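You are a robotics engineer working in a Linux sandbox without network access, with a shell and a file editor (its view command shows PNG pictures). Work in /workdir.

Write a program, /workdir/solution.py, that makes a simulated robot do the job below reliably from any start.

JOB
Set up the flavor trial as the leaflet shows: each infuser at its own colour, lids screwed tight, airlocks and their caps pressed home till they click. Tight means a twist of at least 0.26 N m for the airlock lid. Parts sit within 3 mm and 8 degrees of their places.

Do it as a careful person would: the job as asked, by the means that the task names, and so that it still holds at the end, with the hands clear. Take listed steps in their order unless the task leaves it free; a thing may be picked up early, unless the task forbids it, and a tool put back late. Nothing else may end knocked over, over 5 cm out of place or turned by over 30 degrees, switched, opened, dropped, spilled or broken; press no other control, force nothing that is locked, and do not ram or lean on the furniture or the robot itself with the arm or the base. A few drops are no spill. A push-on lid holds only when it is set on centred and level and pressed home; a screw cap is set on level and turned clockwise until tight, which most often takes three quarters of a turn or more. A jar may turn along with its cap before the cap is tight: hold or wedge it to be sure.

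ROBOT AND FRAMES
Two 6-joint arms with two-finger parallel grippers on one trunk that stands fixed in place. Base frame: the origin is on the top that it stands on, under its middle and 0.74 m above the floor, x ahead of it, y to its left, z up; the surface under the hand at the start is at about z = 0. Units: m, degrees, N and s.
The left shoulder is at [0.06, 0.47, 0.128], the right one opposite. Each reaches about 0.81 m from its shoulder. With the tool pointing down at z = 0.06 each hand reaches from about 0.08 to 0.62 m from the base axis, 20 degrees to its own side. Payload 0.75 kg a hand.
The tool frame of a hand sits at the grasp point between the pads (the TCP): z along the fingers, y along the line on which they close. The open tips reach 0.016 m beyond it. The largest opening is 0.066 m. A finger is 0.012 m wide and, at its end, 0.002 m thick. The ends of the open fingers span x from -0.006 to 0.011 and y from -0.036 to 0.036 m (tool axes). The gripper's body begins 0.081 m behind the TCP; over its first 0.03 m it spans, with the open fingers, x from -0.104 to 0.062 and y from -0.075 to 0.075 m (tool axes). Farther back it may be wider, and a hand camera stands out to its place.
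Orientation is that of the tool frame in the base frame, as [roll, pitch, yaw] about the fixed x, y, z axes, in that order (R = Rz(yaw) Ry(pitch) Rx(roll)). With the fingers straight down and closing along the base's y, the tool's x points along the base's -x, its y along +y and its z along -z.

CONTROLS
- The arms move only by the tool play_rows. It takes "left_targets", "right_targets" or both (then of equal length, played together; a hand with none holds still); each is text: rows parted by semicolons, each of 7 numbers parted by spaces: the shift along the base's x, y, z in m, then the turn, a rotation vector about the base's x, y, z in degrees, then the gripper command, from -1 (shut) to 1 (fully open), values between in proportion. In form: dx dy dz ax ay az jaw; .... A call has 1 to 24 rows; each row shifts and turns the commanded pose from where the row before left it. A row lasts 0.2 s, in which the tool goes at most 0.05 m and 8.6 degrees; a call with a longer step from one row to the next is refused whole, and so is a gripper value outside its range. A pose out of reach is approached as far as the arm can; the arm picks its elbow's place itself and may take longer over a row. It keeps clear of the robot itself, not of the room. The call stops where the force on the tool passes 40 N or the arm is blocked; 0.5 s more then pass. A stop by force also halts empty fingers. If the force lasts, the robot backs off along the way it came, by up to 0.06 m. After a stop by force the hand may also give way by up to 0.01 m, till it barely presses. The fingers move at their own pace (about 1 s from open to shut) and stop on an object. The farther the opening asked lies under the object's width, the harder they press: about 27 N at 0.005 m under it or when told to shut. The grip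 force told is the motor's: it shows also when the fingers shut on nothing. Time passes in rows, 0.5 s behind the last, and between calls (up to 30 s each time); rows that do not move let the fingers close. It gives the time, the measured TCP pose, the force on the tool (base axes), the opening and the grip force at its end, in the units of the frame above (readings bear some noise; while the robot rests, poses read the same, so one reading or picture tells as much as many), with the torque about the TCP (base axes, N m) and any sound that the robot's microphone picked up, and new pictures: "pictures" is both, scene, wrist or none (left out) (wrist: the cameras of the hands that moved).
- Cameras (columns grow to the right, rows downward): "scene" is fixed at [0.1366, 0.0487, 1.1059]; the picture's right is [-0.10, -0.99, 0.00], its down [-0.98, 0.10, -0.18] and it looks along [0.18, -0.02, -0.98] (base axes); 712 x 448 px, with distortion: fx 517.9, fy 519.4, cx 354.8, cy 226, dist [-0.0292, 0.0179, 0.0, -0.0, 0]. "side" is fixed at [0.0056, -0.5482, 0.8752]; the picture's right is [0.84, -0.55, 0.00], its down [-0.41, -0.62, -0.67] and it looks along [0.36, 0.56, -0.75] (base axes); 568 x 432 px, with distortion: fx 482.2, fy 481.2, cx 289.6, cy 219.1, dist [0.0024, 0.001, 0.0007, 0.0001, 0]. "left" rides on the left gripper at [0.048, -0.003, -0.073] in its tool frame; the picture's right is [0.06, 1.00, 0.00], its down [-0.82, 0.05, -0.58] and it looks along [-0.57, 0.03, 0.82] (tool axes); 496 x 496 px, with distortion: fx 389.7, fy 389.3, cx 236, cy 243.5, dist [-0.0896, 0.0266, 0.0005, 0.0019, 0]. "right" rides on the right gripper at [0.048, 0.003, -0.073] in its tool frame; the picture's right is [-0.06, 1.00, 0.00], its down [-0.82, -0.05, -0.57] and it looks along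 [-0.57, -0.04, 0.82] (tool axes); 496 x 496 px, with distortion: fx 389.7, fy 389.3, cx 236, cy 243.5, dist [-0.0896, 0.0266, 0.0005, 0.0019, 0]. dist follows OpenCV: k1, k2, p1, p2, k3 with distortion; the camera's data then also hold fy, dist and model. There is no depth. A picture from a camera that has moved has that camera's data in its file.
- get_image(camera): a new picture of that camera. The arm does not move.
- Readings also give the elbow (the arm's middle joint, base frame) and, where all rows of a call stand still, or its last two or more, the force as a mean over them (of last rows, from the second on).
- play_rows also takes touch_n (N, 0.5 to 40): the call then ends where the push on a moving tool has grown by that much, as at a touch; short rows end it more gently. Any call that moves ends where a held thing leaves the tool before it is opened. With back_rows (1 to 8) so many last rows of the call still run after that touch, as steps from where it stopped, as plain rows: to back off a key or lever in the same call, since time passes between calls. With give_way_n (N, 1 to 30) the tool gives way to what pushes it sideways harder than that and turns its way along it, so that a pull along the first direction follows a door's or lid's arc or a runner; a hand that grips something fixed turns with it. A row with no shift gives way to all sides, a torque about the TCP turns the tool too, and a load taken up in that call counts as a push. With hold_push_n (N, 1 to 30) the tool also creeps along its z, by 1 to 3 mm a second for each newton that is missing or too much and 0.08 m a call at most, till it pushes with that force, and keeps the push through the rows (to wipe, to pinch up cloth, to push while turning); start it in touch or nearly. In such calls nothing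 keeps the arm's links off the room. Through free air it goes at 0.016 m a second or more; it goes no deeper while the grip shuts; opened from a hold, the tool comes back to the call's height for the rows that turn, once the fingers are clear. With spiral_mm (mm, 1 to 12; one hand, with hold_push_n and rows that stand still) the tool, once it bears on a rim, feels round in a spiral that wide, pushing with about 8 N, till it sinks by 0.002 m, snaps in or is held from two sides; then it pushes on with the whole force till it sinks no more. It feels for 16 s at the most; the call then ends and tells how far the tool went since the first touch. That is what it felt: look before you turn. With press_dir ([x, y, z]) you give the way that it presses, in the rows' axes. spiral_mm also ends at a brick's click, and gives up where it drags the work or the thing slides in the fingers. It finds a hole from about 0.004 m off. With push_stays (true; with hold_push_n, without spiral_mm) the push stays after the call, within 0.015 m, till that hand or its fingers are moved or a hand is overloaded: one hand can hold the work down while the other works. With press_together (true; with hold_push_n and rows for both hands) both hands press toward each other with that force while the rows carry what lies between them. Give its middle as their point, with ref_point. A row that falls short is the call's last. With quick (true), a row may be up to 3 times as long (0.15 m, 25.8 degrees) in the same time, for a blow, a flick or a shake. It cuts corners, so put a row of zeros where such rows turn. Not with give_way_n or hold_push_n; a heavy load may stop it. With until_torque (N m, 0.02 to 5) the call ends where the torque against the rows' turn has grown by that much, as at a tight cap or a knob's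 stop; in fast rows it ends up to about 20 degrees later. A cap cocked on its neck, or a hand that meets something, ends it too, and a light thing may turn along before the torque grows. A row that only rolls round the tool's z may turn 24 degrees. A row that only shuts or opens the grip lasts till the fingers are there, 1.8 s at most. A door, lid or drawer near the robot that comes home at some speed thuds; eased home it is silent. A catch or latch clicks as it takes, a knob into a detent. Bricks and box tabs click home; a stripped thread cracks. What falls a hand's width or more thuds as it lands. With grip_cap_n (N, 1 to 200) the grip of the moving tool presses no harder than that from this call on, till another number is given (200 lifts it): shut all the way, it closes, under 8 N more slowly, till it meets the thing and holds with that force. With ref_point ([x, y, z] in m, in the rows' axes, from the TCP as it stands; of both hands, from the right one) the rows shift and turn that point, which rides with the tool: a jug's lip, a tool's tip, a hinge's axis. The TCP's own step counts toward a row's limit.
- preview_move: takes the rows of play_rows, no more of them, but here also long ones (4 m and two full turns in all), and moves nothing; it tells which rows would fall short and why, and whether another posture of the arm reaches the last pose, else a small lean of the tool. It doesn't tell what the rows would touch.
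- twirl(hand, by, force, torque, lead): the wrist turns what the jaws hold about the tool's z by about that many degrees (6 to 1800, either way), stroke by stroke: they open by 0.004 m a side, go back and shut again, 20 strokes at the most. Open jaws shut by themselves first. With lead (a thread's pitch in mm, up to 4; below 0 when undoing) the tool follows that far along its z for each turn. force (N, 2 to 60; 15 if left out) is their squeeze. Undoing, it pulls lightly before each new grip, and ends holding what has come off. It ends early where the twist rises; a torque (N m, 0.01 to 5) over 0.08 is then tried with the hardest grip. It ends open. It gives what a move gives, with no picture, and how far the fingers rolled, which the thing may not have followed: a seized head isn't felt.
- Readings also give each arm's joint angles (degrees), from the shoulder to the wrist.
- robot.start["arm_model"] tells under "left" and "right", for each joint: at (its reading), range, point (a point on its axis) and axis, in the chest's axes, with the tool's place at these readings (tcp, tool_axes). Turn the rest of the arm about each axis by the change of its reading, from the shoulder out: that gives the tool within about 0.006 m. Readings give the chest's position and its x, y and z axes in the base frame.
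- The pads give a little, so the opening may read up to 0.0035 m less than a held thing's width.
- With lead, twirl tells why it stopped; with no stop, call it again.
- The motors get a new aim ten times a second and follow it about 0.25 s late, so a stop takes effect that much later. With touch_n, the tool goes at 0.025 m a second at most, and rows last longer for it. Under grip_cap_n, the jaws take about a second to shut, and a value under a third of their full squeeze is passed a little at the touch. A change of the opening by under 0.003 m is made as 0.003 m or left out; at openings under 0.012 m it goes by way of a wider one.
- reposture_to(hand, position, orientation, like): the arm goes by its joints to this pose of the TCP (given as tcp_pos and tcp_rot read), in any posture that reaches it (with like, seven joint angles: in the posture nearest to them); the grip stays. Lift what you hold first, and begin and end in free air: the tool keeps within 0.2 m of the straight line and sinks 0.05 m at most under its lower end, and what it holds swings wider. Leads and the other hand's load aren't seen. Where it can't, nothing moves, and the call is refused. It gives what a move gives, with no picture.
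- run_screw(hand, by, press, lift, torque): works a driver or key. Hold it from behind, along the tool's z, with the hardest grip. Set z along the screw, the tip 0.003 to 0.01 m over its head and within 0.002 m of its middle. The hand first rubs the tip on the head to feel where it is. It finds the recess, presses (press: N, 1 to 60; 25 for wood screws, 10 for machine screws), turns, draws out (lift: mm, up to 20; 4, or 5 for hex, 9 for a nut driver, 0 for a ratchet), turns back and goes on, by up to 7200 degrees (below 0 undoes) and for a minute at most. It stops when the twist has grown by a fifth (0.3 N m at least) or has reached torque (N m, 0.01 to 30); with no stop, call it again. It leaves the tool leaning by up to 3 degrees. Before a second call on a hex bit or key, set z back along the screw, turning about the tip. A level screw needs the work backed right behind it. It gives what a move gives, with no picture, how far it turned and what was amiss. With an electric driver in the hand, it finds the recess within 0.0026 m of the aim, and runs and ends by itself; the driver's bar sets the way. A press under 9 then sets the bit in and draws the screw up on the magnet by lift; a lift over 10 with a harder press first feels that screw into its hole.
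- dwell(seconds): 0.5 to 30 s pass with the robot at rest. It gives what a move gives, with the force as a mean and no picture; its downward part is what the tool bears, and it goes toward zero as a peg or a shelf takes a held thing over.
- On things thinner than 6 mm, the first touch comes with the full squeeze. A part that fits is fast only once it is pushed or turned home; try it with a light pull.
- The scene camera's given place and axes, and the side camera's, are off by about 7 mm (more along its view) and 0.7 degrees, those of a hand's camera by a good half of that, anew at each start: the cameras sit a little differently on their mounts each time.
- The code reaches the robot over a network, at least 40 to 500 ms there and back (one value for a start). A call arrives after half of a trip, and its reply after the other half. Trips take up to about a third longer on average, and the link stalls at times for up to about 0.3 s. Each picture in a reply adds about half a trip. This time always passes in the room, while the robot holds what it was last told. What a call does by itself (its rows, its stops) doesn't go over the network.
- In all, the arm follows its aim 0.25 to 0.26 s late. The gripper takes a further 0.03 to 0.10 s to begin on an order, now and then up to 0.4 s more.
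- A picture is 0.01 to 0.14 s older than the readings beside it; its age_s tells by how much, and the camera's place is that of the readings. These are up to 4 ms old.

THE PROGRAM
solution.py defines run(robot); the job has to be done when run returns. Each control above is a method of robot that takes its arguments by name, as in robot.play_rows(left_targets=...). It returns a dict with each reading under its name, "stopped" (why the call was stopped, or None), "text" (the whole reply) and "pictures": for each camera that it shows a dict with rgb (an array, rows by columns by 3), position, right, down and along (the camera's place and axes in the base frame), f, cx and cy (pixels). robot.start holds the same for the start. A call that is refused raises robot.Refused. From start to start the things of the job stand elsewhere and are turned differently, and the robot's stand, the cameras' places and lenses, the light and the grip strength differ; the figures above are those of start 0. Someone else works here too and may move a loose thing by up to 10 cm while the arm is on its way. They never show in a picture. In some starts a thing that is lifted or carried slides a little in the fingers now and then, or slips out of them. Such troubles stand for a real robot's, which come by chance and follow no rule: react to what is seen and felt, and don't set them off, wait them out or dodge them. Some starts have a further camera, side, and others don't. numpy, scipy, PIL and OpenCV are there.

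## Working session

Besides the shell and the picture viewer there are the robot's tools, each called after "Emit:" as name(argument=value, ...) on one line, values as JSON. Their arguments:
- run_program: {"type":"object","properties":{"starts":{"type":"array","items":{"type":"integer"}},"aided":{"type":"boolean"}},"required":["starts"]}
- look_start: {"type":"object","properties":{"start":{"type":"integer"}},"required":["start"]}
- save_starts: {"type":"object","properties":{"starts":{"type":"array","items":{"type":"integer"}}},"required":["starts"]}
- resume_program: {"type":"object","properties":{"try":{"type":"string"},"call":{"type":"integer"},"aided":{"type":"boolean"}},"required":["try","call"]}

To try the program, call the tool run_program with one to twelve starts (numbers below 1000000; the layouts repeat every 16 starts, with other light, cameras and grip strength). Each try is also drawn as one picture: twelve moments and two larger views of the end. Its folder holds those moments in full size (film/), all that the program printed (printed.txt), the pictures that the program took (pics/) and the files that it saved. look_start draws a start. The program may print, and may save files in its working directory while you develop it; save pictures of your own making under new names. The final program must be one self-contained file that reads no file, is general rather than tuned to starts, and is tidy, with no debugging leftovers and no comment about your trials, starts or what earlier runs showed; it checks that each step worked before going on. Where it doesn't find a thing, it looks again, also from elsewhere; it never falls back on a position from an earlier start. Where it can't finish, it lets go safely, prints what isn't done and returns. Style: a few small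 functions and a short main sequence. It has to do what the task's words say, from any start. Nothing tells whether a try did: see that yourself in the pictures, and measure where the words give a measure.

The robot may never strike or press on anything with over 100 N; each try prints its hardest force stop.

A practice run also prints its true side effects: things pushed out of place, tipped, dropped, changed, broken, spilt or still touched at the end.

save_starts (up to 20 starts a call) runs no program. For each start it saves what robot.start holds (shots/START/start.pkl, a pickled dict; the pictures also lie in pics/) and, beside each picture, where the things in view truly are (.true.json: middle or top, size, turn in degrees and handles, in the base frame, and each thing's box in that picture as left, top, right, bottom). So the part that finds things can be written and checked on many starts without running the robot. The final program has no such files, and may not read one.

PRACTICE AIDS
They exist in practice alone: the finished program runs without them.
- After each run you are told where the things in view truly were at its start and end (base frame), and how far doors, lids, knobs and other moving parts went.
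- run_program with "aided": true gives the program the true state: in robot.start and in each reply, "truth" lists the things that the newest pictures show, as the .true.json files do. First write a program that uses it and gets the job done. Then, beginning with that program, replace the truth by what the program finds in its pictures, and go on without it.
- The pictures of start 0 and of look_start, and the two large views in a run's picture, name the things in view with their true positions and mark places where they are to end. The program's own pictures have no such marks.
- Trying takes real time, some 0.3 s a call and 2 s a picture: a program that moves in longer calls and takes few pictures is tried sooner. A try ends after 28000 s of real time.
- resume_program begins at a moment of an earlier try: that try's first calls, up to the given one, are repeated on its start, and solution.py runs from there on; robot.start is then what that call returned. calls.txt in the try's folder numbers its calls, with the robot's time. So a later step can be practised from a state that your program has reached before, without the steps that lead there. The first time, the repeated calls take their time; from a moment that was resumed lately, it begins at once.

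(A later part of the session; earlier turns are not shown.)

```bash
cd /workdir && wc -l src/*.py && cat src/00_head.py src/10_arm.py src/15_shapes.py src/17_parts.py
```

```text
   88 src/00_head.py
  175 src/10_arm.py
   42 src/15_shapes.py
  104 src/17_parts.py
  113 src/20_sight.py
  101 src/30_survey.py
  192 src/33_bench.py
   70 src/35_calib.py
  127 src/45_plan.py
  278 src/50_skills.py
   87 src/90_main.py
 1377 total
"""Sets up the flavor trial in the leaflet's order: jars, infusers, lids, airlock bodies, bells, caps, thermometer.

Poses are 4 x 4 matrices, lengths metres, angles radians. A part's own frame has its origin in the middle of its foot
and z up its axis.
"""
import re
from copy import copy
from dataclasses import dataclass, replace
from itertools import permutations, product

import cv2
import numpy as np
from numpy.linalg import inv
from scipy.optimize import least_squares
from scipy.spatial import cKDTree
from scipy.spatial.transform import Rotation

MM, DEG = 0.001, np.pi / 180
UP = np.array([0.0, 0.0, 1.0])


class Mishap(Exception):
    """A step did not work out."""


# ---------------------------------------------------------------- geometry

def norm(v):
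    return np.linalg.norm(v, axis=-1)


def unit(v):
    return v / np.maximum(norm(v), 1e-12)[..., None]


def shift(x=0.0, y=0.0, z=0.0):
    return np.array([[1, 0, 0, x], [0, 1, 0, y], [0, 0, 1, z], [0, 0, 0, 1.0]])


def pitch(a):
    c, s = np.cos(a), np.sin(a)
    return np.array([[c, 0, s, 0], [0, 1, 0, 0], [-s, 0, c, 0], [0, 0, 0, 1]])


def spin(a):
    c, s = np.cos(a), np.sin(a)
    return np.array([[c, -s, 0, 0], [s, c, 0, 0], [0, 0, 1, 0], [0, 0, 0, 1]])


def motion(twist, pivot=np.zeros(3)):
    """The pose (or poses) that a shift and a rotation vector about the pivot lead to."""
    pose = np.zeros(twist.shape[:-1] + (4, 4))
    pose[..., :3, :3] = turn = Rotation.from_rotvec(twist[..., 3:]).as_matrix()
    pose[..., :3, 3] = twist[..., :3] + pivot - turn @ pivot
    pose[..., 3, 3] = 1
    return pose


def twist_of(pose):
    return np.r_[pose[:3, 3], Rotation.from_matrix(pose[:3, :3]).as_rotvec()]


def apply(pose, points):
    return np.asarray(points) @ pose[..., :3, :3].swapaxes(-1, -2) + (pose[..., None, :3, 3] if pose.ndim > 2 else pose[:3, 3])


def bearing(v):
    return np.arctan2(v[..., 1], v[..., 0])


def apart(a, b):
    """The level distance between two poses."""
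    return norm(a[:2, 3] - b[:2, 3])


def angle_between(a, b):
    return np.arccos(np.clip((np.sum(a[:3, :3] * b[:3, :3]) - 1) / 2, -1, 1))


def excess(value, easy, step):
    return (np.maximum(value - easy, 0) / step)**2


def spread(*values):
    """Six uncertainties given in mm and degrees."""
    return np.array(values) * np.repeat([MM, DEG], 3)


# ---------------------------------------------------------------- arms

ELBOW, FOREARM, HAND = np.array([0.0595, 0.0, 0.3]), 0.3, 0.2
LOWEST, HIGHEST = DEG * np.array([[-172, -100, 5, -172, -102, -172], [172, 68, 170, 172, 122, 172]])
FRICTION_BAND = DEG * np.array([0.3, 0.55, 0.5, 0.14, 0.1, 0.2])
STIFFNESS = np.array([200, 230, 240, 80, 80, 80])
WIDEST, PAD = 0.066, 0.003
CAMERA = shift(0.048, 0, -0.073) @ pitch(-35 * DEG)


def box(x0, x1, y, z0, z1):
    """Balls (x, y, z, radius) that fill a box."""
    return [(*p, 0.005) for p in product(*(np.linspace(a, b, int((b - a) / 0.024) + 2) for a, b in ((x0, x1), (-y, y), (z0, z1))))]


BULK = np.array(box(-0.027, 0.027, 0.075, -0.11, -0.06) + box(0.03, 0.062, 0.02, -0.1, -0.066) + box(-0.12, -0.03, 0.03, -0.13, -0.081)
                + [(0, 0, z, 0.045) for z in (-0.14, -0.18, -0.22)])
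FINGER = np.array([(x, y, z, 0) for z in np.linspace(0.015, -0.057, 10) for y in (0, 0.0086 - 0.44 * z) for x in
                   np.linspace(np.interp(z, [-0.057, 0.015], [-0.03, -0.0025]), np.interp(z, [-0.055, -0.04, 0.015], [0.028, 0.017, 0.008]), 3)])


def finger_outlines(opening):
    """The corners of what each finger hides from the hand's camera, in the tool frame."""
    corners = np.array([(-0.003, 0, 0.015), (0.009, 0, 0.015), (-0.014, 0, -0.05), (0.022, 0.014, -0.04), (0, 0.06, -0.04)]) + [0, opening / 2, 0]
    return np.array([corners, corners * [1, -1, 1]])


def leaning(heading, tilt=0.0):
    """The tool pointing down, leant by tilt toward the heading, which is also the way that its camera looks."""
    return spin(heading) @ pitch(np.pi - tilt)


class Arm:
    """One arm. Its joint readings are off by constant angles (offset), and so is the seat of its camera (mount)."""

    def __init__(self, robot, name):
        self.robot, self.name = robot, name
        self.sign = -1 if name == "left" else 1
        self.shoulder = np.add(robot.start["arm_model"][name]["point"][1], robot.start["chest position"])
        self.offset, self.slack, self.opening, self.bumps = np.zeros(6), np.zeros(6), WIDEST, []
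        self.held, self.grasp, self.parked, self.clicked = None, None, False, False
        self.read(robot.start)
        self.aim, self.command = self.q, self.pose
        self.mount = inv(self.pose) @ View(robot.start["pictures"][name]).pose

    def links(self, q):
        """The poses of elbow and tool."""
        s = self.sign
        elbow = shift(*self.shoulder) @ spin(s * q[0]) @ pitch(q[1]) @ shift(*ELBOW) @ pitch(q[2])
        return elbow, elbow @ shift(z=FOREARM) @ spin(s * q[3]) @ pitch(q[4]) @ spin(s * q[5]) @ shift(z=HAND)

    def forward(self, q):
        return self.links(q)[1]

    def span(self, pose):
        return norm(pose[:3, 3] - HAND * pose[:3, 2] - self.shoulder)

    def inverse(self, pose):
        s, upper, kink = self.sign, norm(ELBOW), np.arctan2(ELBOW[0], ELBOW[2])
        wrist, span = pose[:3, 3] - HAND * pose[:3, 2] - self.shoulder, np.clip(self.span(pose), 0.05, 0.6057)
        lift = np.arctan2(norm(wrist[:2]), wrist[2]) - kink - np.arccos((upper**2 + span**2 - FOREARM**2) / (2 * upper * span))
        bend = np.pi + kink - np.arccos((upper**2 + FOREARM**2 - span**2) / (2 * upper * FOREARM))
        m = (spin(bearing(wrist)) @ pitch(lift + bend)).T @ pose
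        return np.array([s * bearing(wrist), lift, bend, s * bearing(m[:, 2]), np.arccos(np.clip(m[2, 2], -1, 1)),
                         s * np.arctan2(m[2, 1], -m[2, 0])])

    def strain(self, pose):
        """What it costs to work at a pose: nothing while the joints are far from their limits and the hand has met nothing there."""
        q, span = self.inverse(pose), self.span(pose)
        limits = np.maximum(LOWEST - q, q - HIGHEST)
        if span > 0.598 or limits.max() > 0 or q[4] < 12 * DEG:
            return np.inf
        bumps = sum(norm((bump - pose)[:3, 3]) < 0.03 and angle_between(bump, pose) < 25 * DEG for bump in self.bumps)
        return (8 * bumps + excess(limits, -12 * DEG, 5 * DEG).sum() + excess(span, 0.565, 0.018) + excess(-span, -0.26, 0.03)
                + excess(-q[4], -30 * DEG, 10 * DEG) + excess(abs(q[3]), 20 * DEG, 70 * DEG))

    def balls(self, pose, opening, load=None):
        """Middles and radii of balls that stand for forearm and hand, and for a load given by its outline in the tool frame."""
        finger = FINGER + [0, opening / 2, 0, 0]
        balls = np.vstack([BULK, finger, finger * [1, -1, 1, 1], np.zeros((0, 4)) if load is None else np.c_[load, 0 * load[:, 0]]])
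        forearm = np.linspace(self.links(self.inverse(pose))[0][:3, 3], pose[:3, 3] - HAND * pose[:3, 2], 7)
        return np.vstack([apply(pose, balls[:, :3]), forearm]), np.r_[balls[:, 3], [0.045] * 7]

    def raised(self, pose, level):
        """The pose lifted to a level, and drawn in toward the shoulder where it would be out of reach there."""
        pose = shift(z=max(level - pose[2, 3], 0)) @ pose
        wrist = pose[:3, 3] - HAND * pose[:3, 2] - self.shoulder
        return shift(*wrist[:2] * min(np.sqrt(0.597**2 - wrist[2]**2) / norm(wrist[:2]) - 1, 0)) @ pose

    def leaning_on(self, force):
        """How far the joints have to be led beyond their place to bear on something with a force."""
        return np.array([(self.forward(self.q + e) - self.pose)[:3, 3] @ force for e in 1e-5 * np.eye(6)]) / 1e-5 / STIFFNESS

    def read(self, reply):
        self.reply = reply
        turn = Rotation.from_euler("xyz", reply[self.name + "_tcp_rot"], degrees=True).as_rotvec()
        self.q = self.inverse(motion(np.r_[reply[self.name + "_tcp_pos"], turn])) + self.offset
        self.pose = self.forward(self.q)
        self.width = reply[self.name + "_grip_width"]

    def play(self, path, **stops):
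        """Leads the joints through the path, allowing for their friction. Gives the reason if the robot stopped short."""
        q, rows, lead = self.aim, [], self.inverse(self.command) - self.aim - self.slack
        for goal in path:
            self.slack += (np.sign(goal - q) * FRICTION_BAND - self.slack) * np.minimum(abs(goal - q) / (0.3 * DEG), 1)
            q, before, self.command = goal, self.command, self.forward(goal + self.slack + lead)
            step = np.r_[(self.command - before)[:3, 3], twist_of(self.command @ inv(before))[3:] / DEG]
            n = int(max(norm(step[:3]) / 0.049, norm(step[3:]) / 8.5)) + 1
            rows += [" ".join(f"{v:.6f}" for v in [*step / n, 2 * self.opening / WIDEST - 1])] * n
        self.parked = False
        for k in range(0, len(rows), 24):
            self.read(self.robot.play_rows(**{self.name + "_targets": ";".join(rows[k:k + 24])}, **stops))
            self.clicked |= bool(re.search("^heard.*(snap|click)", self.reply["text"], re.M))
            if self.reply["stopped"]:
                self.aim, self.command, self.slack = self.q, self.forward(self.q - self.offset), np.zeros(6)
                return self.reply["stopped"]
        self.aim = q

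    def anchor(self):
        """Sends the arm to the pose that it was led to, so that the robot's commanded pose is known exactly."""
        turn = Rotation.from_matrix(self.command[:3, :3]).as_euler("xyz", degrees=True)
        self.read(self.robot.reposture_to(hand=self.name, position=self.command[:3, 3].tolist(), orientation=turn.tolist(),
                                          like=self.reply[self.name + "_joint angles"]))
        self.aim = self.q

    def go(self, path):
        stopped = self.play(path)
        if stopped and "left the tool" in stopped:
            raise Mishap(f"a part slipped out of the {self.name} hand")
        if stopped:
            self.blocked()

    def blocked(self):
        self.bumps.append(self.pose)
        raise Mishap(f"the {self.name} hand has met something")

    def line(self, pose, step=0.03, start=None):
        """The joint path that takes the tool straight to a pose."""
        start = self.forward(self.aim) if start is None else start
        way = twist_of(inv(start) @ pose)
        n = int(max(norm(way[:3]) / step, norm(way[3:]) / 0.12)) + 1
        return [self.inverse(start @ motion(way * k / n)) for k in range(1, n + 1)]

    def swing(self, q, start=None):
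        """The joint path that turns all joints evenly."""
        start = self.aim if start is None else start
        n = int((abs(q - start) / [0.07, 0.07, 0.07, 0.12, 0.12, 0.13]).max()) + 1
        return [start + (q - start) * k / n for k in range(1, n + 1)]

    def settle(self, pose, within=0.7 * MM, tries=4):
        """Corrects what the soft joints leave, coming in from the side from which the tool will go on down."""
        goal = self.inverse(pose)
        back = goal - np.where(self.inverse(shift(z=-0.015) @ pose) - goal < -1e-3, -1, 1) * 0.35 * DEG
        for k in range(tries):
            self.aim = self.q if k < 2 else (self.q + goal) / 2
            self.go([back, back, (back + goal) / 2, goal])
            miss = norm((self.pose - pose)[:3, 3] * [1, 1, 0.4])
            if miss < within:
                break
            if k and miss > 0.006:
                self.blocked()

    def grip(self, opening, force=20):
        self.opening = min(opening, WIDEST)
        self.play([self.aim], grip_cap_n=force)

    def view(self, picture=None):
        """A picture of the hand's camera, with the fingers marked as hiding what lies behind them."""
        picture = picture or self.robot.get_image(camera=self.name)["pictures"][self.name]
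        view = View(picture, self.pose @ self.mount)
        for finger in finger_outlines(self.width):
            view.hide(finger, self.pose)
        return view


# ---------------------------------------------------------------- shapes and their edges

def ring(radius, z, x=0.0, y=0.0):
    a = np.linspace(0, 2 * np.pi, int(16 + 1000 * radius), endpoint=False)
    c, s = np.cos(a), np.sin(a)
    return np.c_[x + radius * c, y + radius * s, z + 0 * a, -s, c, 0 * a]


def stroke(a, b, step=0.004):
    a, b = np.array(a), np.array(b)
    n = int(norm(b - a) / step) + 1
    return np.c_[a + (b - a) * (np.arange(n)[:, None] + 0.5) / n, np.tile(unit(b - a), (n, 1))]


def rectangle(x0, x1, y0, y1, z, step=0.006):
    corners = [(x0, y0, z), (x1, y0, z), (x1, y1, z), (x0, y1, z)]
    return np.vstack([stroke(corners[k - 1], corners[k], step) for k in range(4)])


def turned_edges(walls, rings, eye, glass=False):
    """Points and directions of the edges that a stack of cylinders (radius, from, to) shows to an eye."""
    edges = [ring(*r) for r in rings]
    for radius, z0, z1 in walls:
        graze = np.arccos(min(radius / norm(eye[:2]), 1))
        for a in bearing(eye) + np.array([-graze, graze]) if graze else ():
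            x, y = radius * np.cos(a), radius * np.sin(a)
            foreshortening = norm(unit(eye - (x, y, (z0 + z1) / 2))[:2]) + 0.01
            edges.append(stroke((x, y, z0), (x, y, z1), min(radius / 3, 0.004) / foreshortening))
    edges = np.vstack(edges)
    rays = edges[:, None, :3] + unit(eye - edges[:, None, :3]) * np.geomspace(0.001, 0.08, 16)[:, None]
    hidden = np.zeros(len(edges), bool)
    for radius, z0, z1 in () if glass else walls:
        hidden |= ((norm(rays[..., :2]) < radius - 0.0003) & (rays[..., 2] > z0) & (rays[..., 2] < z1)).any(1)
    return edges[~hidden]


def finger_edges(eye=None):
    """The outline that the open fingers show to the hand's camera, in the tool frame."""
    corners = np.array([[-0.0109, 0.033, -0.0355], [-0.0023, 0.033, 0.0145], [0.008, 0.033, 0.0145], [0.0144, 0.0389, -0.0105]])
    return np.vstack([stroke(a * side, b * side, 0.0015) for side in ([1, 1, 1], [1, -1, 1]) for a, b in zip(corners, corners[1:])])


# ---------------------------------------------------------------- the things of the job

@dataclass(frozen=True)
class Block:
    """The holder or the rack."""
    name: str
    half: tuple
    height: float
    holes: tuple           # radius, height, x, y
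    tags: tuple = ()       # x from, x to, y from, y to
    radius: float = 0.0
    least: float = 0.3

    def edges(self, eye=None):
        x, y = self.half
        return np.vstack([rectangle(-x, x, -y, y, self.height, 0.01), *(ring(*hole) for hole in self.holes),
                          *(rectangle(*tag, self.height) for tag in self.tags)])

    def outline(self):
        x, y = self.half
        return np.array(list(product((-x, x), (-y, y), (0, self.height))))


@dataclass(frozen=True)
class Kind:
    """A kind of round part."""
    name: str
    walls: tuple           # cylinders: radius, from, to
    rings: tuple           # round edges: radius, height
    hold: float            # the height at which the pads take it,
    depth: float           # and how far beyond the TCP that lies
    entry: float           # the height of its foot over the table when it meets its place,
    release: float         # when it is let go,
    seat: float            # and when it is home
    tilts: tuple           # the ways in which it may come to rest: degrees from upright
    least: float = 0.4     # the poorest match of edges that counts as seeing it
    glass: bool = False
    half: tuple = (0.0, 0.0)

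    @property
    def radius(self):
        return max(wall[0] for wall in self.walls)

    @property
    def height(self):
        return max(edge[1] for edge in self.rings)

    def edges(self, eye):
        return turned_edges(self.walls, self.rings, eye, self.glass)

    def outline(self):
        rings = [*self.rings, *((r, z) for r, *ends in self.walls for z in ends)]
        return np.vstack([ring(*r)[::3, :3] for r in rings])


SLOTS = [(-0.1184, 0.0042), (-0.0231, 0.0042), (0.0722, 0.0042), (0.1393, 0.0042)]
WELL = 3
HOLDER = Block("holder", (0.165, 0.042), 0.034, tuple((0.027 if k < WELL else 0.0073, 0.0324, *xy) for k, xy in enumerate(SLOTS)),
               tuple((x - 0.0301, x + 0.0301, -0.0416, -0.0278) for x, _ in SLOTS[:WELL]))
RACK = Block("rack", (0.1145, 0.0185), 0.022, ())

JAR = Kind("jar", ((0.0263, 0.008, 0.075),), ((0.0212, 0.0955), (0.0241, 0.0955), (0.0243, 0.005)),
           hold=0.068, depth=0.005, entry=0.034, release=0.008, seat=0.008, tilts=(0, 90), least=0.3, glass=True)
INFUSER = Kind("infuser", ((0.0195, 0, 0.044), (0.0239, 0.044, 0.047)), ((0.0195, 0), (0.0239, 0.044), (0.0239, 0.047), (0.0172, 0.047)),
               hold=0.0455, depth=0.001, entry=0.1035, release=0.078, seat=0.0595, tilts=(0, 86, 180))
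LID = Kind("lid", ((0.0282, 0, 0.0172), (0.0098, 0.0172, 0.022)),
           ((0.0282, 0), (0.0249, 0), (0.0282, 0.0172), (0.0098, 0.0172), (0.0098, 0.022), (0.0066, 0.022)),
           hold=0.0095, depth=0.0085, entry=0.1065, release=0.098, seat=0.092, tilts=(0, 90, 180))
BODY = Kind("airlock body", ((0.0175, 0.025, 0.078), (0.0036, 0.001, 0.015)), ((0.0175, 0.025), (0.0175, 0.078)),
            hold=0.056, depth=0.007, entry=0.114, release=0.1, seat=0.097, tilts=(90, 55, 120, 180), least=0.37)
BELL = Kind("airlock bell", ((0.0103, 0, 0.0375),), ((0.0103, 0), (0.0103, 0.0375)),
            hold=0.028, depth=0.0105, entry=0.175, release=0.16, seat=0.135, tilts=(0, 90))
CAP = Kind("airlock cap", ((0.021, 0, 0.0113),), ((0.0213, 0), (0.0177, 0), (0.0207, 0.0113)),
           hold=0.0065, depth=0.0105, entry=0.175, release=0.168, seat=0.167, tilts=(0, 90, 180))
THERMOMETER = Kind("thermometer", ((0.0052, 0, 0.024), (0.007, 0.024, 0.118), (0.0065, 0.118, 0.126)), ((0.0065, 0.118), (0.0065, 0.126)),
                   hold=0.1, depth=0.011, entry=0.034, release=0.008, seat=0.008, tilts=(90,), least=0.25)
# From close by a body is clear as glass, so other edges tell where it is: in the fingers its tube, in a stack the lid under it.
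HELD_BODY = replace(BODY, walls=((0.018, 0.025, 0.078), (0.0166, 0.027, 0.078), (0.005, 0.03, 0.072), (0.0038, 0.001, 0.013)),
                    least=0.25, glass=True, rings=((0.0172, 0.025), (0.018, 0.078), (0.0166, 0.078), (0.005, 0.072), (0.0034, 0.072)))
MOUNTED_BODY = replace(HELD_BODY, walls=HELD_BODY.walls[:1], rings=((0.018, 0.078), (0.0166, 0.078), (0.0282, 0.013), (0.0098, 0.018)), least=0.22)
ORDER = (JAR, INFUSER, LID, BODY, BELL, CAP, THERMOMETER)
GOES_ON = {INFUSER: JAR, LID: INFUSER, BODY: LID, BELL: BODY, CAP: BODY}
FLAVOURS = ("yellow", "purple", "green")


@dataclass(eq=False)
class Thing:
    kind: Kind
    look: str
    pose: np.ndarray = None
    slot: int = None
    done: bool = False
    likeness: float = 0.0    # how much it looked like itself from afar

    def middle(self):
        return self.pose @ shift(z=self.kind.height / 2)


def resting(kind, pose, tilt):
    """A part with its middle over a pose on the table, and its top tipped toward x by tilt degrees."""
    pose = pose @ pitch(tilt * DEG) @ shift(z=-kind.height / 2)
    return shift(z=-apply(pose, kind.outline())[:, 2].min()) @ pose
```

```bash
cd /workdir && cat src/20_sight.py src/30_survey.py
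```

```text
# ---------------------------------------------------------------- pictures

class View:
    """A picture together with the pose of its camera."""

    def __init__(self, picture, pose=None):
        self.rgb, self.picture = picture["rgb"], picture
        axes = Rotation.from_matrix(np.array([picture[k] for k in ("right", "down", "along")]).T).as_rotvec()
        self.pose = motion(np.r_[picture["position"], axes]) if pose is None else pose
        self.open = np.pad(np.ones(np.subtract(self.rgb.shape[:2], 8), np.uint8), 4)
        self.tone = cv2.GaussianBlur(np.log(self.rgb.astype(np.float32) + 40), (0, 0), 1.0)
        gx, gy = (cv2.Sobel(self.tone, -1, k, 1 - k) / 8 for k in (1, 0))
        xx, xy, yy = (gx * gx).sum(2), (gx * gy).sum(2), (gy * gy).sum(2)
        self.faint = max(2.5 * np.sqrt(np.median(xx + yy)), 0.01)
        level = self.faint**2 + 0.5 * (xx + yy + cv2.dilate(xx + yy, np.ones((3, 3))))
        self.grain, self.blurred = np.dstack([(xx - yy) / level, 2 * xy / level]).astype(np.float32), {}

    def project(self, points, pose=np.eye(4)):
        p, (k1, k2, p1, p2, k3) = self.picture, self.picture["dist"]
        c = apply((inv(self.pose) @ pose).astype(np.float32), np.asarray(points, np.float32))
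        x, y = (c[..., k] / np.maximum(c[..., 2], 1e-3) for k in (0, 1))
        r = np.minimum(x * x + y * y, 1.5)
        gain = 1 + r * (k1 + r * (k2 + r * k3))
        return np.stack([p["f"] * (x * gain + 2 * p1 * x * y + p2 * (r + 2 * x * x)) + p["cx"],
                         p["fy"] * (y * gain + 2 * p2 * x * y + p1 * (r + 2 * y * y)) + p["cy"]], -1)

    def without(self, things, margin=9):
        """The same picture, with these things marked as hiding what lies behind them."""
        view = copy(self)
        view.open = self.open.copy()
        for thing in things:
            view.hide(thing.kind.outline(), thing.pose, margin)
        return view

    def hide(self, points, pose, margin=9):
        if apply(inv(self.pose) @ pose, points)[:, 2].min() < 0.01:
            return
        hull = cv2.convexHull(self.project(points, pose).clip(-3000, 3000).astype(np.int32))
        cv2.fillConvexPoly(self.open, hull, 0)
        cv2.polylines(self.open, [hull], True, 0, margin)

    def lay(self, edges, pose):
        """Where edges fall in the picture, their normals there, and which of them are in open sight."""
        uv = self.project(edges[:, :3], pose)
        along = unit(self.project(edges[:, :3] + MM * edges[:, 3:], pose) - uv)
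        return uv, along[:, ::-1] * [1, -1], sample(self.open, uv[None])[0] > 0

    def nearest_edge(self, uv, normal, reach):
        """How far along each normal the next edge in the picture lies, and how clear it is (0 to 1)."""
        steps = np.arange(-reach - 1, reach + 1.1, 0.5)
        profile = sample(self.tone, uv[:, None] + normal[:, None] * steps[:, None])
        slope, steps = norm(profile[:, 2:] - profile[:, :-2]), steps[2:-2]
        before, here, after = slope[:, :-2], slope[:, 1:-1], slope[:, 2:]
        clear = here**2 / (here**2 + self.faint**2) * (here >= np.maximum(before, after))
        at = np.arange(len(uv)), (clear * np.exp(-(steps / reach)**2)).argmax(1)
        fine = 0.25 * (after - before)[at] / np.maximum((2 * here - before - after)[at], 1e-6)
        return steps[at[1]] + fine.clip(-0.5, 0.5), clear[at]

    def agreement(self, uv, normal, blur):
        """How well the picture's edges run along those at uv."""
        if blur not in self.blurred:
            self.blurred[blur] = cv2.GaussianBlur(self.grain, (0, 0), blur) * np.float32(max(1, blur / 1.2))
        double = np.c_[normal[:, 0]**2 - normal[:, 1]**2, 2 * normal[:, 0] * normal[:, 1]].astype(np.float32)
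        return np.einsum("knc,nc->kn", sample(self.blurred[blur], uv), double) * sample(self.open, uv)


def sample(image, uv):
    return cv2.remap(image, uv.astype(np.float32), None, cv2.INTER_LINEAR)


@dataclass
class Fit:
    pose: np.ndarray
    match: float
    seen: float
    points: int
    information: np.ndarray
    pivot: np.ndarray


def fit(view, edges_for, pose, sigma, pivot=np.zeros(3), draws=4000):
    """Moves a shape, within about sigma of its pose, till its edges lie on those of the picture."""
    def placed(x):
        return pose @ motion(x * sigma, pivot)

    def laid(x):
        edges = edges_for((inv(placed(x)) @ view.pose)[:3, 3])
        return edges[:, :3], *view.lay(edges, placed(x))

    rng, x = np.random.default_rng(0), np.zeros(6)
    points, uv, normal, seen = laid(x)
    pixels = np.median(norm(view.project(points, placed(np.eye(6))) - uv), 1) + 1e-6
    cloud = np.vstack([x, rng.uniform(-2.5, 2.5, (draws, 6))])
    for blur in np.geomspace(np.clip(np.sort(pixels)[-2] / 8, 1.5, 5), 1.0, 5) if draws else ():
        score = view.agreement(view.project(points, placed(cloud)), normal, blur).mean(1) - 0.004 * (cloud**2).sum(1)
        best = cloud[np.argsort(-score)[:30]]
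        cloud = np.vstack([best, np.repeat(best, 30, 0) + rng.normal(size=(900, 6)) * np.minimum(blur / pixels, 0.6)])
        x = best[0]
        points, uv, normal, seen = laid(x)
    for reach in (5, 4, 3, 2, 2):
        off, clear = view.nearest_edge(uv, normal, reach)
        slopes = ((view.project(points, placed(x + 0.05 * np.eye(6))) - uv) * normal).sum(2).T / 0.05
        step = np.zeros(6)
        for _ in range(4):
            weight = 0.5 * seen * clear / (1 + (3 * (off - slopes @ step) / reach)**2)
            information = slopes.T @ (slopes * weight[:, None])
            step = np.linalg.solve(information + np.eye(6), slopes.T @ (weight * off) - x)
        x = x + step
        points, uv, normal, seen = laid(x)
    match = view.agreement(uv[None], normal, 0.6).sum() / max(seen.sum(), 12)
    return Fit(placed(x), match, seen.mean(), seen.sum(), information / np.outer(sigma, sigma), shift(*-pivot))


# ---------------------------------------------------------------- finding things on the table

CELL = 0.002
TABLE = np.stack(np.meshgrid(np.arange(-0.04, 0.72, CELL), np.arange(-0.56, 0.56, CELL), [0.0], indexing="ij"), -1)[:, :, 0]
HUES = {"red": (0.24, -0.19, -0.02), "purple": (0.05, -0.6, -0.2), "yellow": (0, 0.35, -0.04), "green": (-0.5, 0.12, -0.15),
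        "blue": (-0.35, -0.35, 0), "white": (-0.17, -0.24, 0.05), "brown": (0, -0.1, -0.1)}


def colour_of(rgb):
    """Red over green, green over blue and brightness, as logarithms: differences of these ignore exposure and cast."""
    r, g, b = np.moveaxis(np.log(np.float32(rgb) + 8), -1, 0)
    return np.stack([r - g, g - b, 0.35 * (r + g + b) / 3], -1)


def from_above(view, z):
    """The picture laid flat on the level z: its difference from the bare table, and where it shows that level."""
    uv = view.project(TABLE, shift(z=z))
    colour, seen = colour_of(sample(view.rgb, uv)), sample(view.open, uv) > 0
    middle = seen & (norm(TABLE - [0.3, 0, 0]) < 0.4)
    wood = np.median(colour[middle], 0) if middle.any() else 0
    for tolerance in (0.14, 0.07, 0.05):
        bare = np.float32(seen & (norm((colour - wood) * [1, 1, 0.6]) < tolerance))[..., None] + np.full(3, 1e-4, np.float32)
        wood = cv2.blur(bare * np.where(bare > 0.5, colour, wood), (61, 61)) / cv2.blur(bare, (61, 61))
    return (colour - wood) * seen[..., None], seen


def clutter_in(tint, unseen=0):
    """Where things larger than any part stand, or may stand: the leaflet, the robot's own feet, other people's gear."""
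    foreign = cv2.morphologyEx(np.uint8(norm(tint) > 0.14), cv2.MORPH_CLOSE, np.ones((3, 3)))
    cv2.drawContours(foreign, cv2.findContours(foreign, cv2.RETR_EXTERNAL, cv2.CHAIN_APPROX_SIMPLE)[0], -1, 1, -1)
    return cv2.morphologyEx(foreign | unseen, cv2.MORPH_OPEN, np.ones((33, 33)))


def signs_of(look, tint):
    """How much (0 to 1) each spot has the named look."""
    if look == "dark line":
        return (cv2.morphologyEx(tint[..., 2], cv2.MORPH_BLACKHAT, np.ones((5, 5))) / 0.1 - 0.3).clip(0, 1)
    if look == "glass":
        return (norm(tint) / 0.05 - 0.5).clip(0, 1)
    if look == "edges":
        return (norm(cv2.morphologyEx(tint, cv2.MORPH_GRADIENT, np.ones((2, 2)))) / 0.06 - 0.4).clip(0, 1)
    hue = np.array(HUES[look])
    return ((unit(tint) @ unit(hue) - 0.75) / 0.15).clip(0, 1) * ((norm(tint) / norm(hue) - 0.3) / 0.25).clip(0, 1)


def band(inner, outer):
    return lambda x, y: (np.hypot(x, y) >= inner) & (np.hypot(x, y) < outer)


def oblong(half_length, half_width):
    return lambda x, y: (abs(x) < half_length) & (abs(y) < half_width)


# For each kind: the level at which it shows best, its shape there, and the turns in degrees that it may have.
FOOTPRINTS = {
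    HOLDER: (0.034, lambda x, y: cKDTree(HOLDER.edges()[:, :2]).query(np.stack([x, y], -1))[0] < 0.0035, range(0, 360, 4)),
    RACK: (0.02, oblong(*RACK.half), range(0, 180, 3)),
    LID: (0.015, band(0.011, 0.028), [0]),
    CAP: (0.009, band(0, 0.021), [0]),
    INFUSER: (0.04, band(0.012, 0.024), [0]),
    BODY: (0.018, lambda x, y: (abs(x) < 0.039) & (abs(y) < np.where(x > -0.016, 0.018, 0.005)), range(0, 360, 10)),
    BELL: (0.022, band(0, 0.0115), [0]),
    JAR: (0.095, band(0.021, 0.0255), [0])}


def spot(view, thing, fallen=False, before=None, misses=()):
    """Where on the table a picture looks most like the thing, and how much.

    What an earlier picture (before) showed too is left out, and places that were searched in vain count less.
    """
    kind = thing.kind
    level, inside, turns = (kind.radius, oblong(kind.height / 2, kind.radius), range(0, 180, 6)) if fallen else FOOTPRINTS[kind]
    tint, seen = from_above(view, level)
    blind = cv2.dilate(clutter_in(tint), np.ones((5, 5))) | ~seen
    if before:
        tint -= from_above(before, level)[0] * seen[..., None]
    signs = np.float32(signs_of("glass" if fallen and kind.glass else thing.look, tint) * (1 - blind))
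    n = int(np.hypot(max(kind.half[0], kind.height / 2), 0.04) / CELL) + 6
    grid = CELL * np.stack(np.meshgrid(np.arange(-n, n + 1), np.arange(-n, n + 1), [0], indexing="ij"), -1)[:, :, 0]
    doubt, best = sum(0.2 * (norm(TABLE[..., :2] - miss[:2, 3]) < 0.025) for miss in misses), (-np.inf, None)
    for turn in DEG * np.array(turns):
        shape = inside(*np.moveaxis(apply(spin(-turn), grid), -1, 0)[:2]).astype(np.float32)
        rim = cv2.dilate(shape, np.ones((9, 9))) - cv2.dilate(shape, np.ones((3, 3)))
        score = (cv2.filter2D(signs, -1, shape / shape.sum(), borderType=cv2.BORDER_CONSTANT)
                 - cv2.filter2D(np.maximum(signs, blind / np.float32(2)), -1, rim / rim.sum()) - doubt)
        if score.max() > best[0]:
            best = score.max(), shift(*TABLE.reshape(-1, 3)[score.argmax()]) @ spin(turn)
    return best[0], resting(kind, best[1], 90) if fallen or kind is BODY else best[1]


def read_tags(view, holder):
    """The colours of the tags, pocket by pocket."""
    def colour(x, y):
        line = stroke((x - 0.02, y, HOLDER.height), (x + 0.02, y, HOLDER.height))[:, :3]
        return np.median(colour_of(sample(view.rgb, view.project(line, holder)[None])[0]), 0)[:2]

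    wood = np.median([colour(x, 0.0365) for x, _ in SLOTS[:WELL]], 0)
    tints = [unit(colour(x, -0.0347) - wood) for x, _ in SLOTS[:WELL]]
    return max(permutations(FLAVOURS), key=lambda hues: sum(t @ unit(np.array(HUES[h][:2])) for t, h in zip(tints, hues)))
```

```bash
cd /workdir && cat src/33_bench.py src/35_calib.py
```

```text
# ---------------------------------------------------------------- the bench

class Bench:
    """What is known of the table: the things of the job, and all else that the arms must keep clear of."""

    def __init__(self, robot):
        self.robot, self.arms = robot, [Arm(robot, "left"), Arm(robot, "right")]
        self.holder, self.rack, self.thermometer = Thing(HOLDER, "edges"), Thing(RACK, "brown"), Thing(THERMOMETER, "white")
        looks = {LID: ["white"] * 3, CAP: ["red"] * 3, INFUSER: FLAVOURS, BODY: ["white"] * 3, BELL: ["blue"] * 3, JAR: ["dark line"] * 3}
        self.parts = [Thing(kind, look) for kind in looks for look in looks[kind]] + [self.thermometer]
        self.camera_error, self.clutter, self.bare, self.tags, self.misses = np.eye(4), None, None, None, []

    def things(self):
        held = [arm.held for arm in self.arms]
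        return [thing for thing in [self.holder, self.rack, *self.parts] if thing.pose is not None and thing not in held]

    def stack(self, slot):
        return [part for part in self.parts if part.slot == slot and slot is not None]

    def place(self, kind, slot):
        return shift(*apply(self.holder.pose, [*SLOTS[slot], kind.seat]))

    def foresee(self, kind):
        """The bench as it will be when the parts of a kind are due."""
        later, earlier = copy(self), ORDER[:ORDER.index(kind)]
        later.parts = [part for part in self.parts if part.kind not in earlier]
        later.parts += [Thing(each, "", self.place(each, slot), slot) for each in earlier for slot in range(WELL)]
        return later

    def overview(self):
        """The picture of the fixed camera, with the arms out of the way."""
        for arm in self.arms:
            self.park(arm)
        view = View(self.robot.get_image(camera="scene")["pictures"]["scene"])
        view.pose = self.camera_error @ view.pose
        return view

    def survey(self):
        """Finds the holder, the rack and the loose parts with the fixed camera."""
        view = self.overview()
        seen = from_above(view, 0)[1]
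        for block in (self.holder, self.rack):
            if block.pose is None:
                block.pose = fit(view, block.kind.edges, spot(view, block)[1], spread(4, 4, 0.1, 0.01, 0.01, 2)).pose
            self.tags = self.tags or read_tags(view, block.pose)
            view = view.without([block], 3)
        for part in self.parts:
            if part.kind in FOOTPRINTS:
                part.likeness, part.pose = spot(view, part)
                view = view.without([part], 2)
        self.bare = view.without(self.things())
        clutter = clutter_in(from_above(view, 0)[0], ~seen)
        inward, outward = (cv2.distanceTransform(np.uint8(area), cv2.DIST_L2, 5) for area in (clutter & seen, 1 - clutter))
        self.clutter = CELL * (inward - outward)

    def lookouts(self):
        """Pictures to search in, each with an earlier one to compare it with, if there is one."""
        view = self.overview()
        yield from ((view, self.bare), (view, None))
        for x, y in product((0.25, 0.45), (0, 0.27, -0.27)):
            yield self.glance(np.array([x, y, 0])), None

    def search(self, part):
        """Finds a part that has gone missing, whichever way up it is."""
        for view, before in self.lookouts():
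            view, misses = view.without(self.things(), 3), [pose for kind, pose in self.misses if kind is part.kind]
            spots = [spot(view, part, fallen, before, misses) for fallen in {part.kind not in FOOTPRINTS, True}]
            for likeness, pose in sorted(spots, key=lambda found: -found[0]):
                if likeness > 0.25 and self.inspect(part, pose):
                    return
        raise Mishap(f"the {part.kind.name} is not found")

    def check_holder(self):
        """Finds the holder anew if it has been moved."""
        seated = [part for part in self.parts if part.slot is not None]
        view = self.overview()
        here = refit(view.without(seated), self.holder, self.holder.pose, 3)
        there = refit(view, self.holder, spot(view, self.holder)[1], 4)
        if here.match < HOLDER.least < there.match - 0.1:
            self.holder.pose = shift(*there.pose[:2, 3]) @ spin(bearing(there.pose[:3, 0]))
            for part in seated:
                part.pose = self.place(part.kind, part.slot)

    def solids(self, ignore=()):
        """The obstacles as upright boxes with round corners: from the base frame to theirs, then half sizes and corner radius."""
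        solids = [(thing.middle(), *thing.kind.half, thing.kind.height / 2, thing.kind.radius) for thing in self.things() if thing not in ignore]
        solids += [(shift(-0.01), 0, 0, 1.0, 0.035), (shift(), 0.04, 0.04, 0.03, 0.005)]
        if self.thermometer.pose is None and not any(arm.held is self.thermometer for arm in self.arms):
            solids.append((self.rack.pose, *RACK.half, 0.135, 0))
        return inv([s[0] for s in solids]), np.array([s[1:] for s in solids])

    def room(self, balls, solids, floor=0.0):
        """The least distance from any of the balls to an obstacle or to the level of the floor."""
        (points, radii), (frames, sizes) = balls, solids
        beyond = abs(apply(frames, points)) - sizes[:, None, :3]
        side = box_distance(beyond[..., 0], beyond[..., 1]) - sizes[:, None, 3]
        inward = cv2.remap(self.clutter, np.float32((points[None, :, 1::-1] - TABLE[0, 0, 1::-1]) / CELL), None, cv2.INTER_LINEAR,
                           borderMode=cv2.BORDER_REPLICATE)[0]
        z = points[:, 2]
        clutter = np.max([-inward, (z - 0.05 - 2 * inward) / np.sqrt(5), z - 0.3], 0)
        return (np.min([box_distance(side, beyond[..., 2]).min(0), clutter, z - floor], 0) - radii).min()

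    def park(self, arm):
        if not arm.parked:
            outward = -arm.sign * np.pi / 4
            up = arm.raised(arm.pose, 0.3)
            rest = shift(*arm.shoulder[:2]) @ spin(outward) @ shift(0.26, 0, 0.33) @ leaning(0)
            arm.play(arm.line(up) + arm.swing(arm.inverse(rest), arm.inverse(up)))
            arm.anchor()
            arm.parked = True

    def travel(self, arm, goal):
        """Brings the tool to a pose: up, across at the lowest level that keeps clear, and down."""
        self.park(self.arms[arm is self.arms[0]])
        load = None if arm.held is None else apply(inv(arm.grasp), arm.held.kind.outline())
        solids, above, ways = self.solids(), shift(z=0.015) @ goal, []
        for level in np.arange(0.04, 0.35, 0.025):
            up, over = arm.raised(arm.pose, level), arm.raised(above, level)
            across = arm.swing(arm.inverse(over), arm.inverse(up))
            room = min(self.room(arm.balls(arm.forward(q), arm.opening, load), solids) for q in [arm.inverse(up), *across])
            ways.append((room - 0.02 * level, arm.line(up) + across + arm.line(arm.raised(above, 0), start=over)))
            if room > 0.025:
                break
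        arm.go(max(ways, key=lambda way: way[0])[1])
        arm.aim = arm.q
        arm.go(arm.line(goal))

    def glance(self, point, distance=0.33):
        """A wide view of a point on the table, from the hand and the side that have it easiest."""
        solids, options = self.solids(), []
        for arm, turn, farther in product(self.arms, DEG * np.array([0, -45, 45, -90, 90, 180]), (0, 0.07)):
            heading, far = bearing(point - arm.shoulder) + turn, distance + farther
            wanted = shift(*point[:2], 0.82 * far) @ spin(heading) @ shift(0.048 - 0.57 * far) @ leaning(0)
            pose = arm.raised(wanted, 0)
            options.append((work_cost(self, arm, [pose], arm.opening, solids) + abs(turn) + 50 * (apart(pose, wanted) + farther), arm, pose))
        _, arm, pose = min(options, key=lambda option: option[0])
        self.travel(arm, pose)
        return arm.view()

    def find_thermometer(self):
        """It stands in one end of the rack, unless it has fallen."""
        view = self.glance(self.rack.pose[:3, 3])
        self.refine(view, [self.rack])
        found = max((fit(view, THERMOMETER.edges, shift(*apply(self.rack.pose, [x, 0, 0.003])), spread(3, 3, 1.5, 1, 1, 0.1))
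                     for x in (-0.0895, 0.0895)), key=lambda f: f.match)
        self.thermometer.pose = found.pose if found.match > THERMOMETER.least else None

    def refine(self, view, things):
        """Betters the poses of things that happen to be in plain sight."""
        for thing in things:
            if view.lay(thing.kind.edges((inv(thing.pose) @ view.pose)[:3, 3]), thing.pose)[2].mean() > 0.4:
                found = refit(view, thing, thing.pose, 4, draws=1500)
                if found.match > thing.kind.least + 0.15 and found.seen > 0.4:
                    thing.pose = found.pose

    def inspect(self, part, pose):
        """Finds out from above which way a part lies. Tells whether it is there at all."""
        kind, part.pose = part.kind, pose
        at = shift(*part.middle()[:2, 3]) @ spin(bearing(pose[:3, 2]))
        view = self.glance(at[:3, 3], 0.12 + 1.2 * max(kind.height, 2 * kind.radius))
        clear = view.without([other for other in self.parts if other is not part and other.pose is not None], 1)
        guesses = [resting(kind, at @ spin(turn * DEG), tilt) for tilt in kind.tilts for turn in range(0, 360, 30 if tilt % 180 else 360)]
        part.pose = max((refit(clear, part, guess, 10) for guess in guesses), key=lambda f: (f.match - kind.least) * f.points).pose
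        return self.examine(view, part, 2)

    def examine(self, view, part, reach=8):
        """Measures a loose part and its neighbours from close by. Tells whether it is there."""
        found = refit(view, part, part.pose, reach)
        if found.match < part.kind.least or found.seen < 0.4:
            self.misses.append((part.kind, part.middle()))
            part.pose = None
            return False
        part.pose = found.pose
        near = [t for t in self.things() if t is not part and t.slot is None and apart(t.middle(), part.middle()) < 0.09 + t.kind.half[0]]
        self.refine(view.without([part]), near)
        return True


def box_distance(a, b):
    return np.hypot(np.maximum(a, 0), np.maximum(b, 0)) + np.minimum(np.maximum(a, b), 0)


def refit(view, thing, pose, reach, draws=4000):
    """Fits a thing that rests on something, within about reach mm of a pose."""
    kind = thing.kind
    if kind in (HOLDER, RACK):
        sigma = spread(reach, reach, 1.5, 0.1, 0.1, reach / 4)
    else:
        sigma = spread(reach, reach, 2, 0.3, 0.3, 0.01) if abs(pose[2, 2]) > 0.9 else spread(2, reach, reach, reach, 3, 0.01)
    return fit(view, kind.edges, pose, sigma, UP * kind.height / 2, draws)


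# ---------------------------------------------------------------- calibration

# From the holder: ahead, toward the arm's own side, up; then heading and tilt in degrees.
CALIBRATION_VIEWS = [(-0.08, 0.3, 0.22, 50, 0), (-0.03, 0.17, 0.2, 85, 0), (-0.12, 0.1, 0.2, 0, 0), (-0.08, 0.05, 0.17, 50, 15),
                     (-0.02, 0.08, 0.2, 120, -5), (-0.13, 0, 0.17, 10, 10), (-0.2, 0.25, 0.2, 70, 0)]
OFFSET_SPREAD, MOUNT_SPREAD = DEG * np.array([1.2, 0.7, 0.6, 3.0, 1.3, 2.2]), spread(4.5, 4.5, 4.5, 0.35, 0.35, 0.35)


@dataclass
class Sighting:
    """Where the camera of an arm was seen to be: against the holder at joint readings q, or (q None) against the fingers."""
    arm: Arm
    q: np.ndarray
    camera: np.ndarray
    weight: np.ndarray


def sighting(arm, q, view, found, doubt):
    camera = inv(found.pose) @ view.pose
    steps = np.array([twist_of(found.pivot @ camera @ motion(e) @ inv(found.pivot @ camera)) for e in 1e-5 * np.eye(6)]).T / 1e-5
    covariance = inv(steps.T @ found.information @ steps + np.eye(6)) + np.diag(doubt**2)
    return Sighting(arm, q, camera, np.linalg.cholesky(inv(covariance)).T)


def solve_calibration(arms, mounts, holder, sightings):
    """Sets the offsets and mounts of the arms that explain the sightings best, and gives the holder's pose."""
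    def unpack(x):
        for arm, mount, (offset, seat) in zip(arms, mounts, x[3:].reshape(2, 2, 6)):
            arm.offset, arm.mount = offset * OFFSET_SPREAD, mount @ motion(seat * MOUNT_SPREAD)
        return holder @ shift(0.015 * x[0], 0.015 * x[1]) @ spin(2 * DEG * x[2])

    def misfit(x):
        to_holder, rows = inv(unpack(x)), [x]
        for s in sightings:
            camera = s.arm.mount if s.q is None else to_holder @ s.arm.forward(s.q + s.arm.offset) @ s.arm.mount
            error = s.weight @ twist_of(inv(s.camera) @ camera)
            rows.append(error / (1 + error @ error / 25)**0.3)
        return np.concatenate(rows)

    return unpack(least_squares(misfit, np.zeros(27), max_nfev=20).x)


def calibrate(bench):
    """Shows each hand's camera its own fingers and the holder from many sides, to learn where the hand truly is."""
    arms, mounts, guess, sightings = bench.arms, [arm.mount for arm in bench.arms], bench.holder.pose, []

    def learn(arm, q, view, found, doubt):
        if found.match > 0.35 and found.seen > 0.3:
            sightings.append(sighting(arm, q, view, found, doubt))
            bench.holder.pose = solve_calibration(arms, mounts, guess, sightings)
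            for each in arms:
                each.read(each.reply)
                each.aim = each.q

    for arm in arms:
        for k, (x, y, z, heading, tilt) in enumerate(CALIBRATION_VIEWS):
            bench.travel(arm, shift(guess[0, 3] + x, guess[1, 3] - arm.sign * y, z) @ leaning(arm.sign * heading * DEG, tilt * DEG))
            view = arm.view()
            if k == 0:
                bare = View(view.picture, arm.mount)
                learn(arm, None, bare, fit(bare, finger_edges, np.eye(4), MOUNT_SPREAD, arm.mount[:3, 3]), spread(0.3, 0.3, 0.5, 0.2, 0.2, 0.2))
                view = arm.view(view.picture)
            sigma = spread(7, 7, 5, 2.5, 2.5, 2.5) if sum(s.arm is arm for s in sightings) < 3 else spread(5, 5, 4, 1.2, 1.2, 1.2)
            found = fit(view, HOLDER.edges, bench.holder.pose, sigma, (inv(bench.holder.pose) @ arm.pose @ shift(z=-0.15))[:3, 3])
            learn(arm, arm.q - arm.offset, view, found, spread(0.7, 0.7, 0.7, 0.12, 0.12, 0.12))
        if sum(s.arm is arm for s in sightings) < 4:
            raise Mishap(f"the {arm.name} hand's camera does not find the holder")
    bench.camera_error = shift(*(bench.holder.pose - guess)[:2, 3])
```

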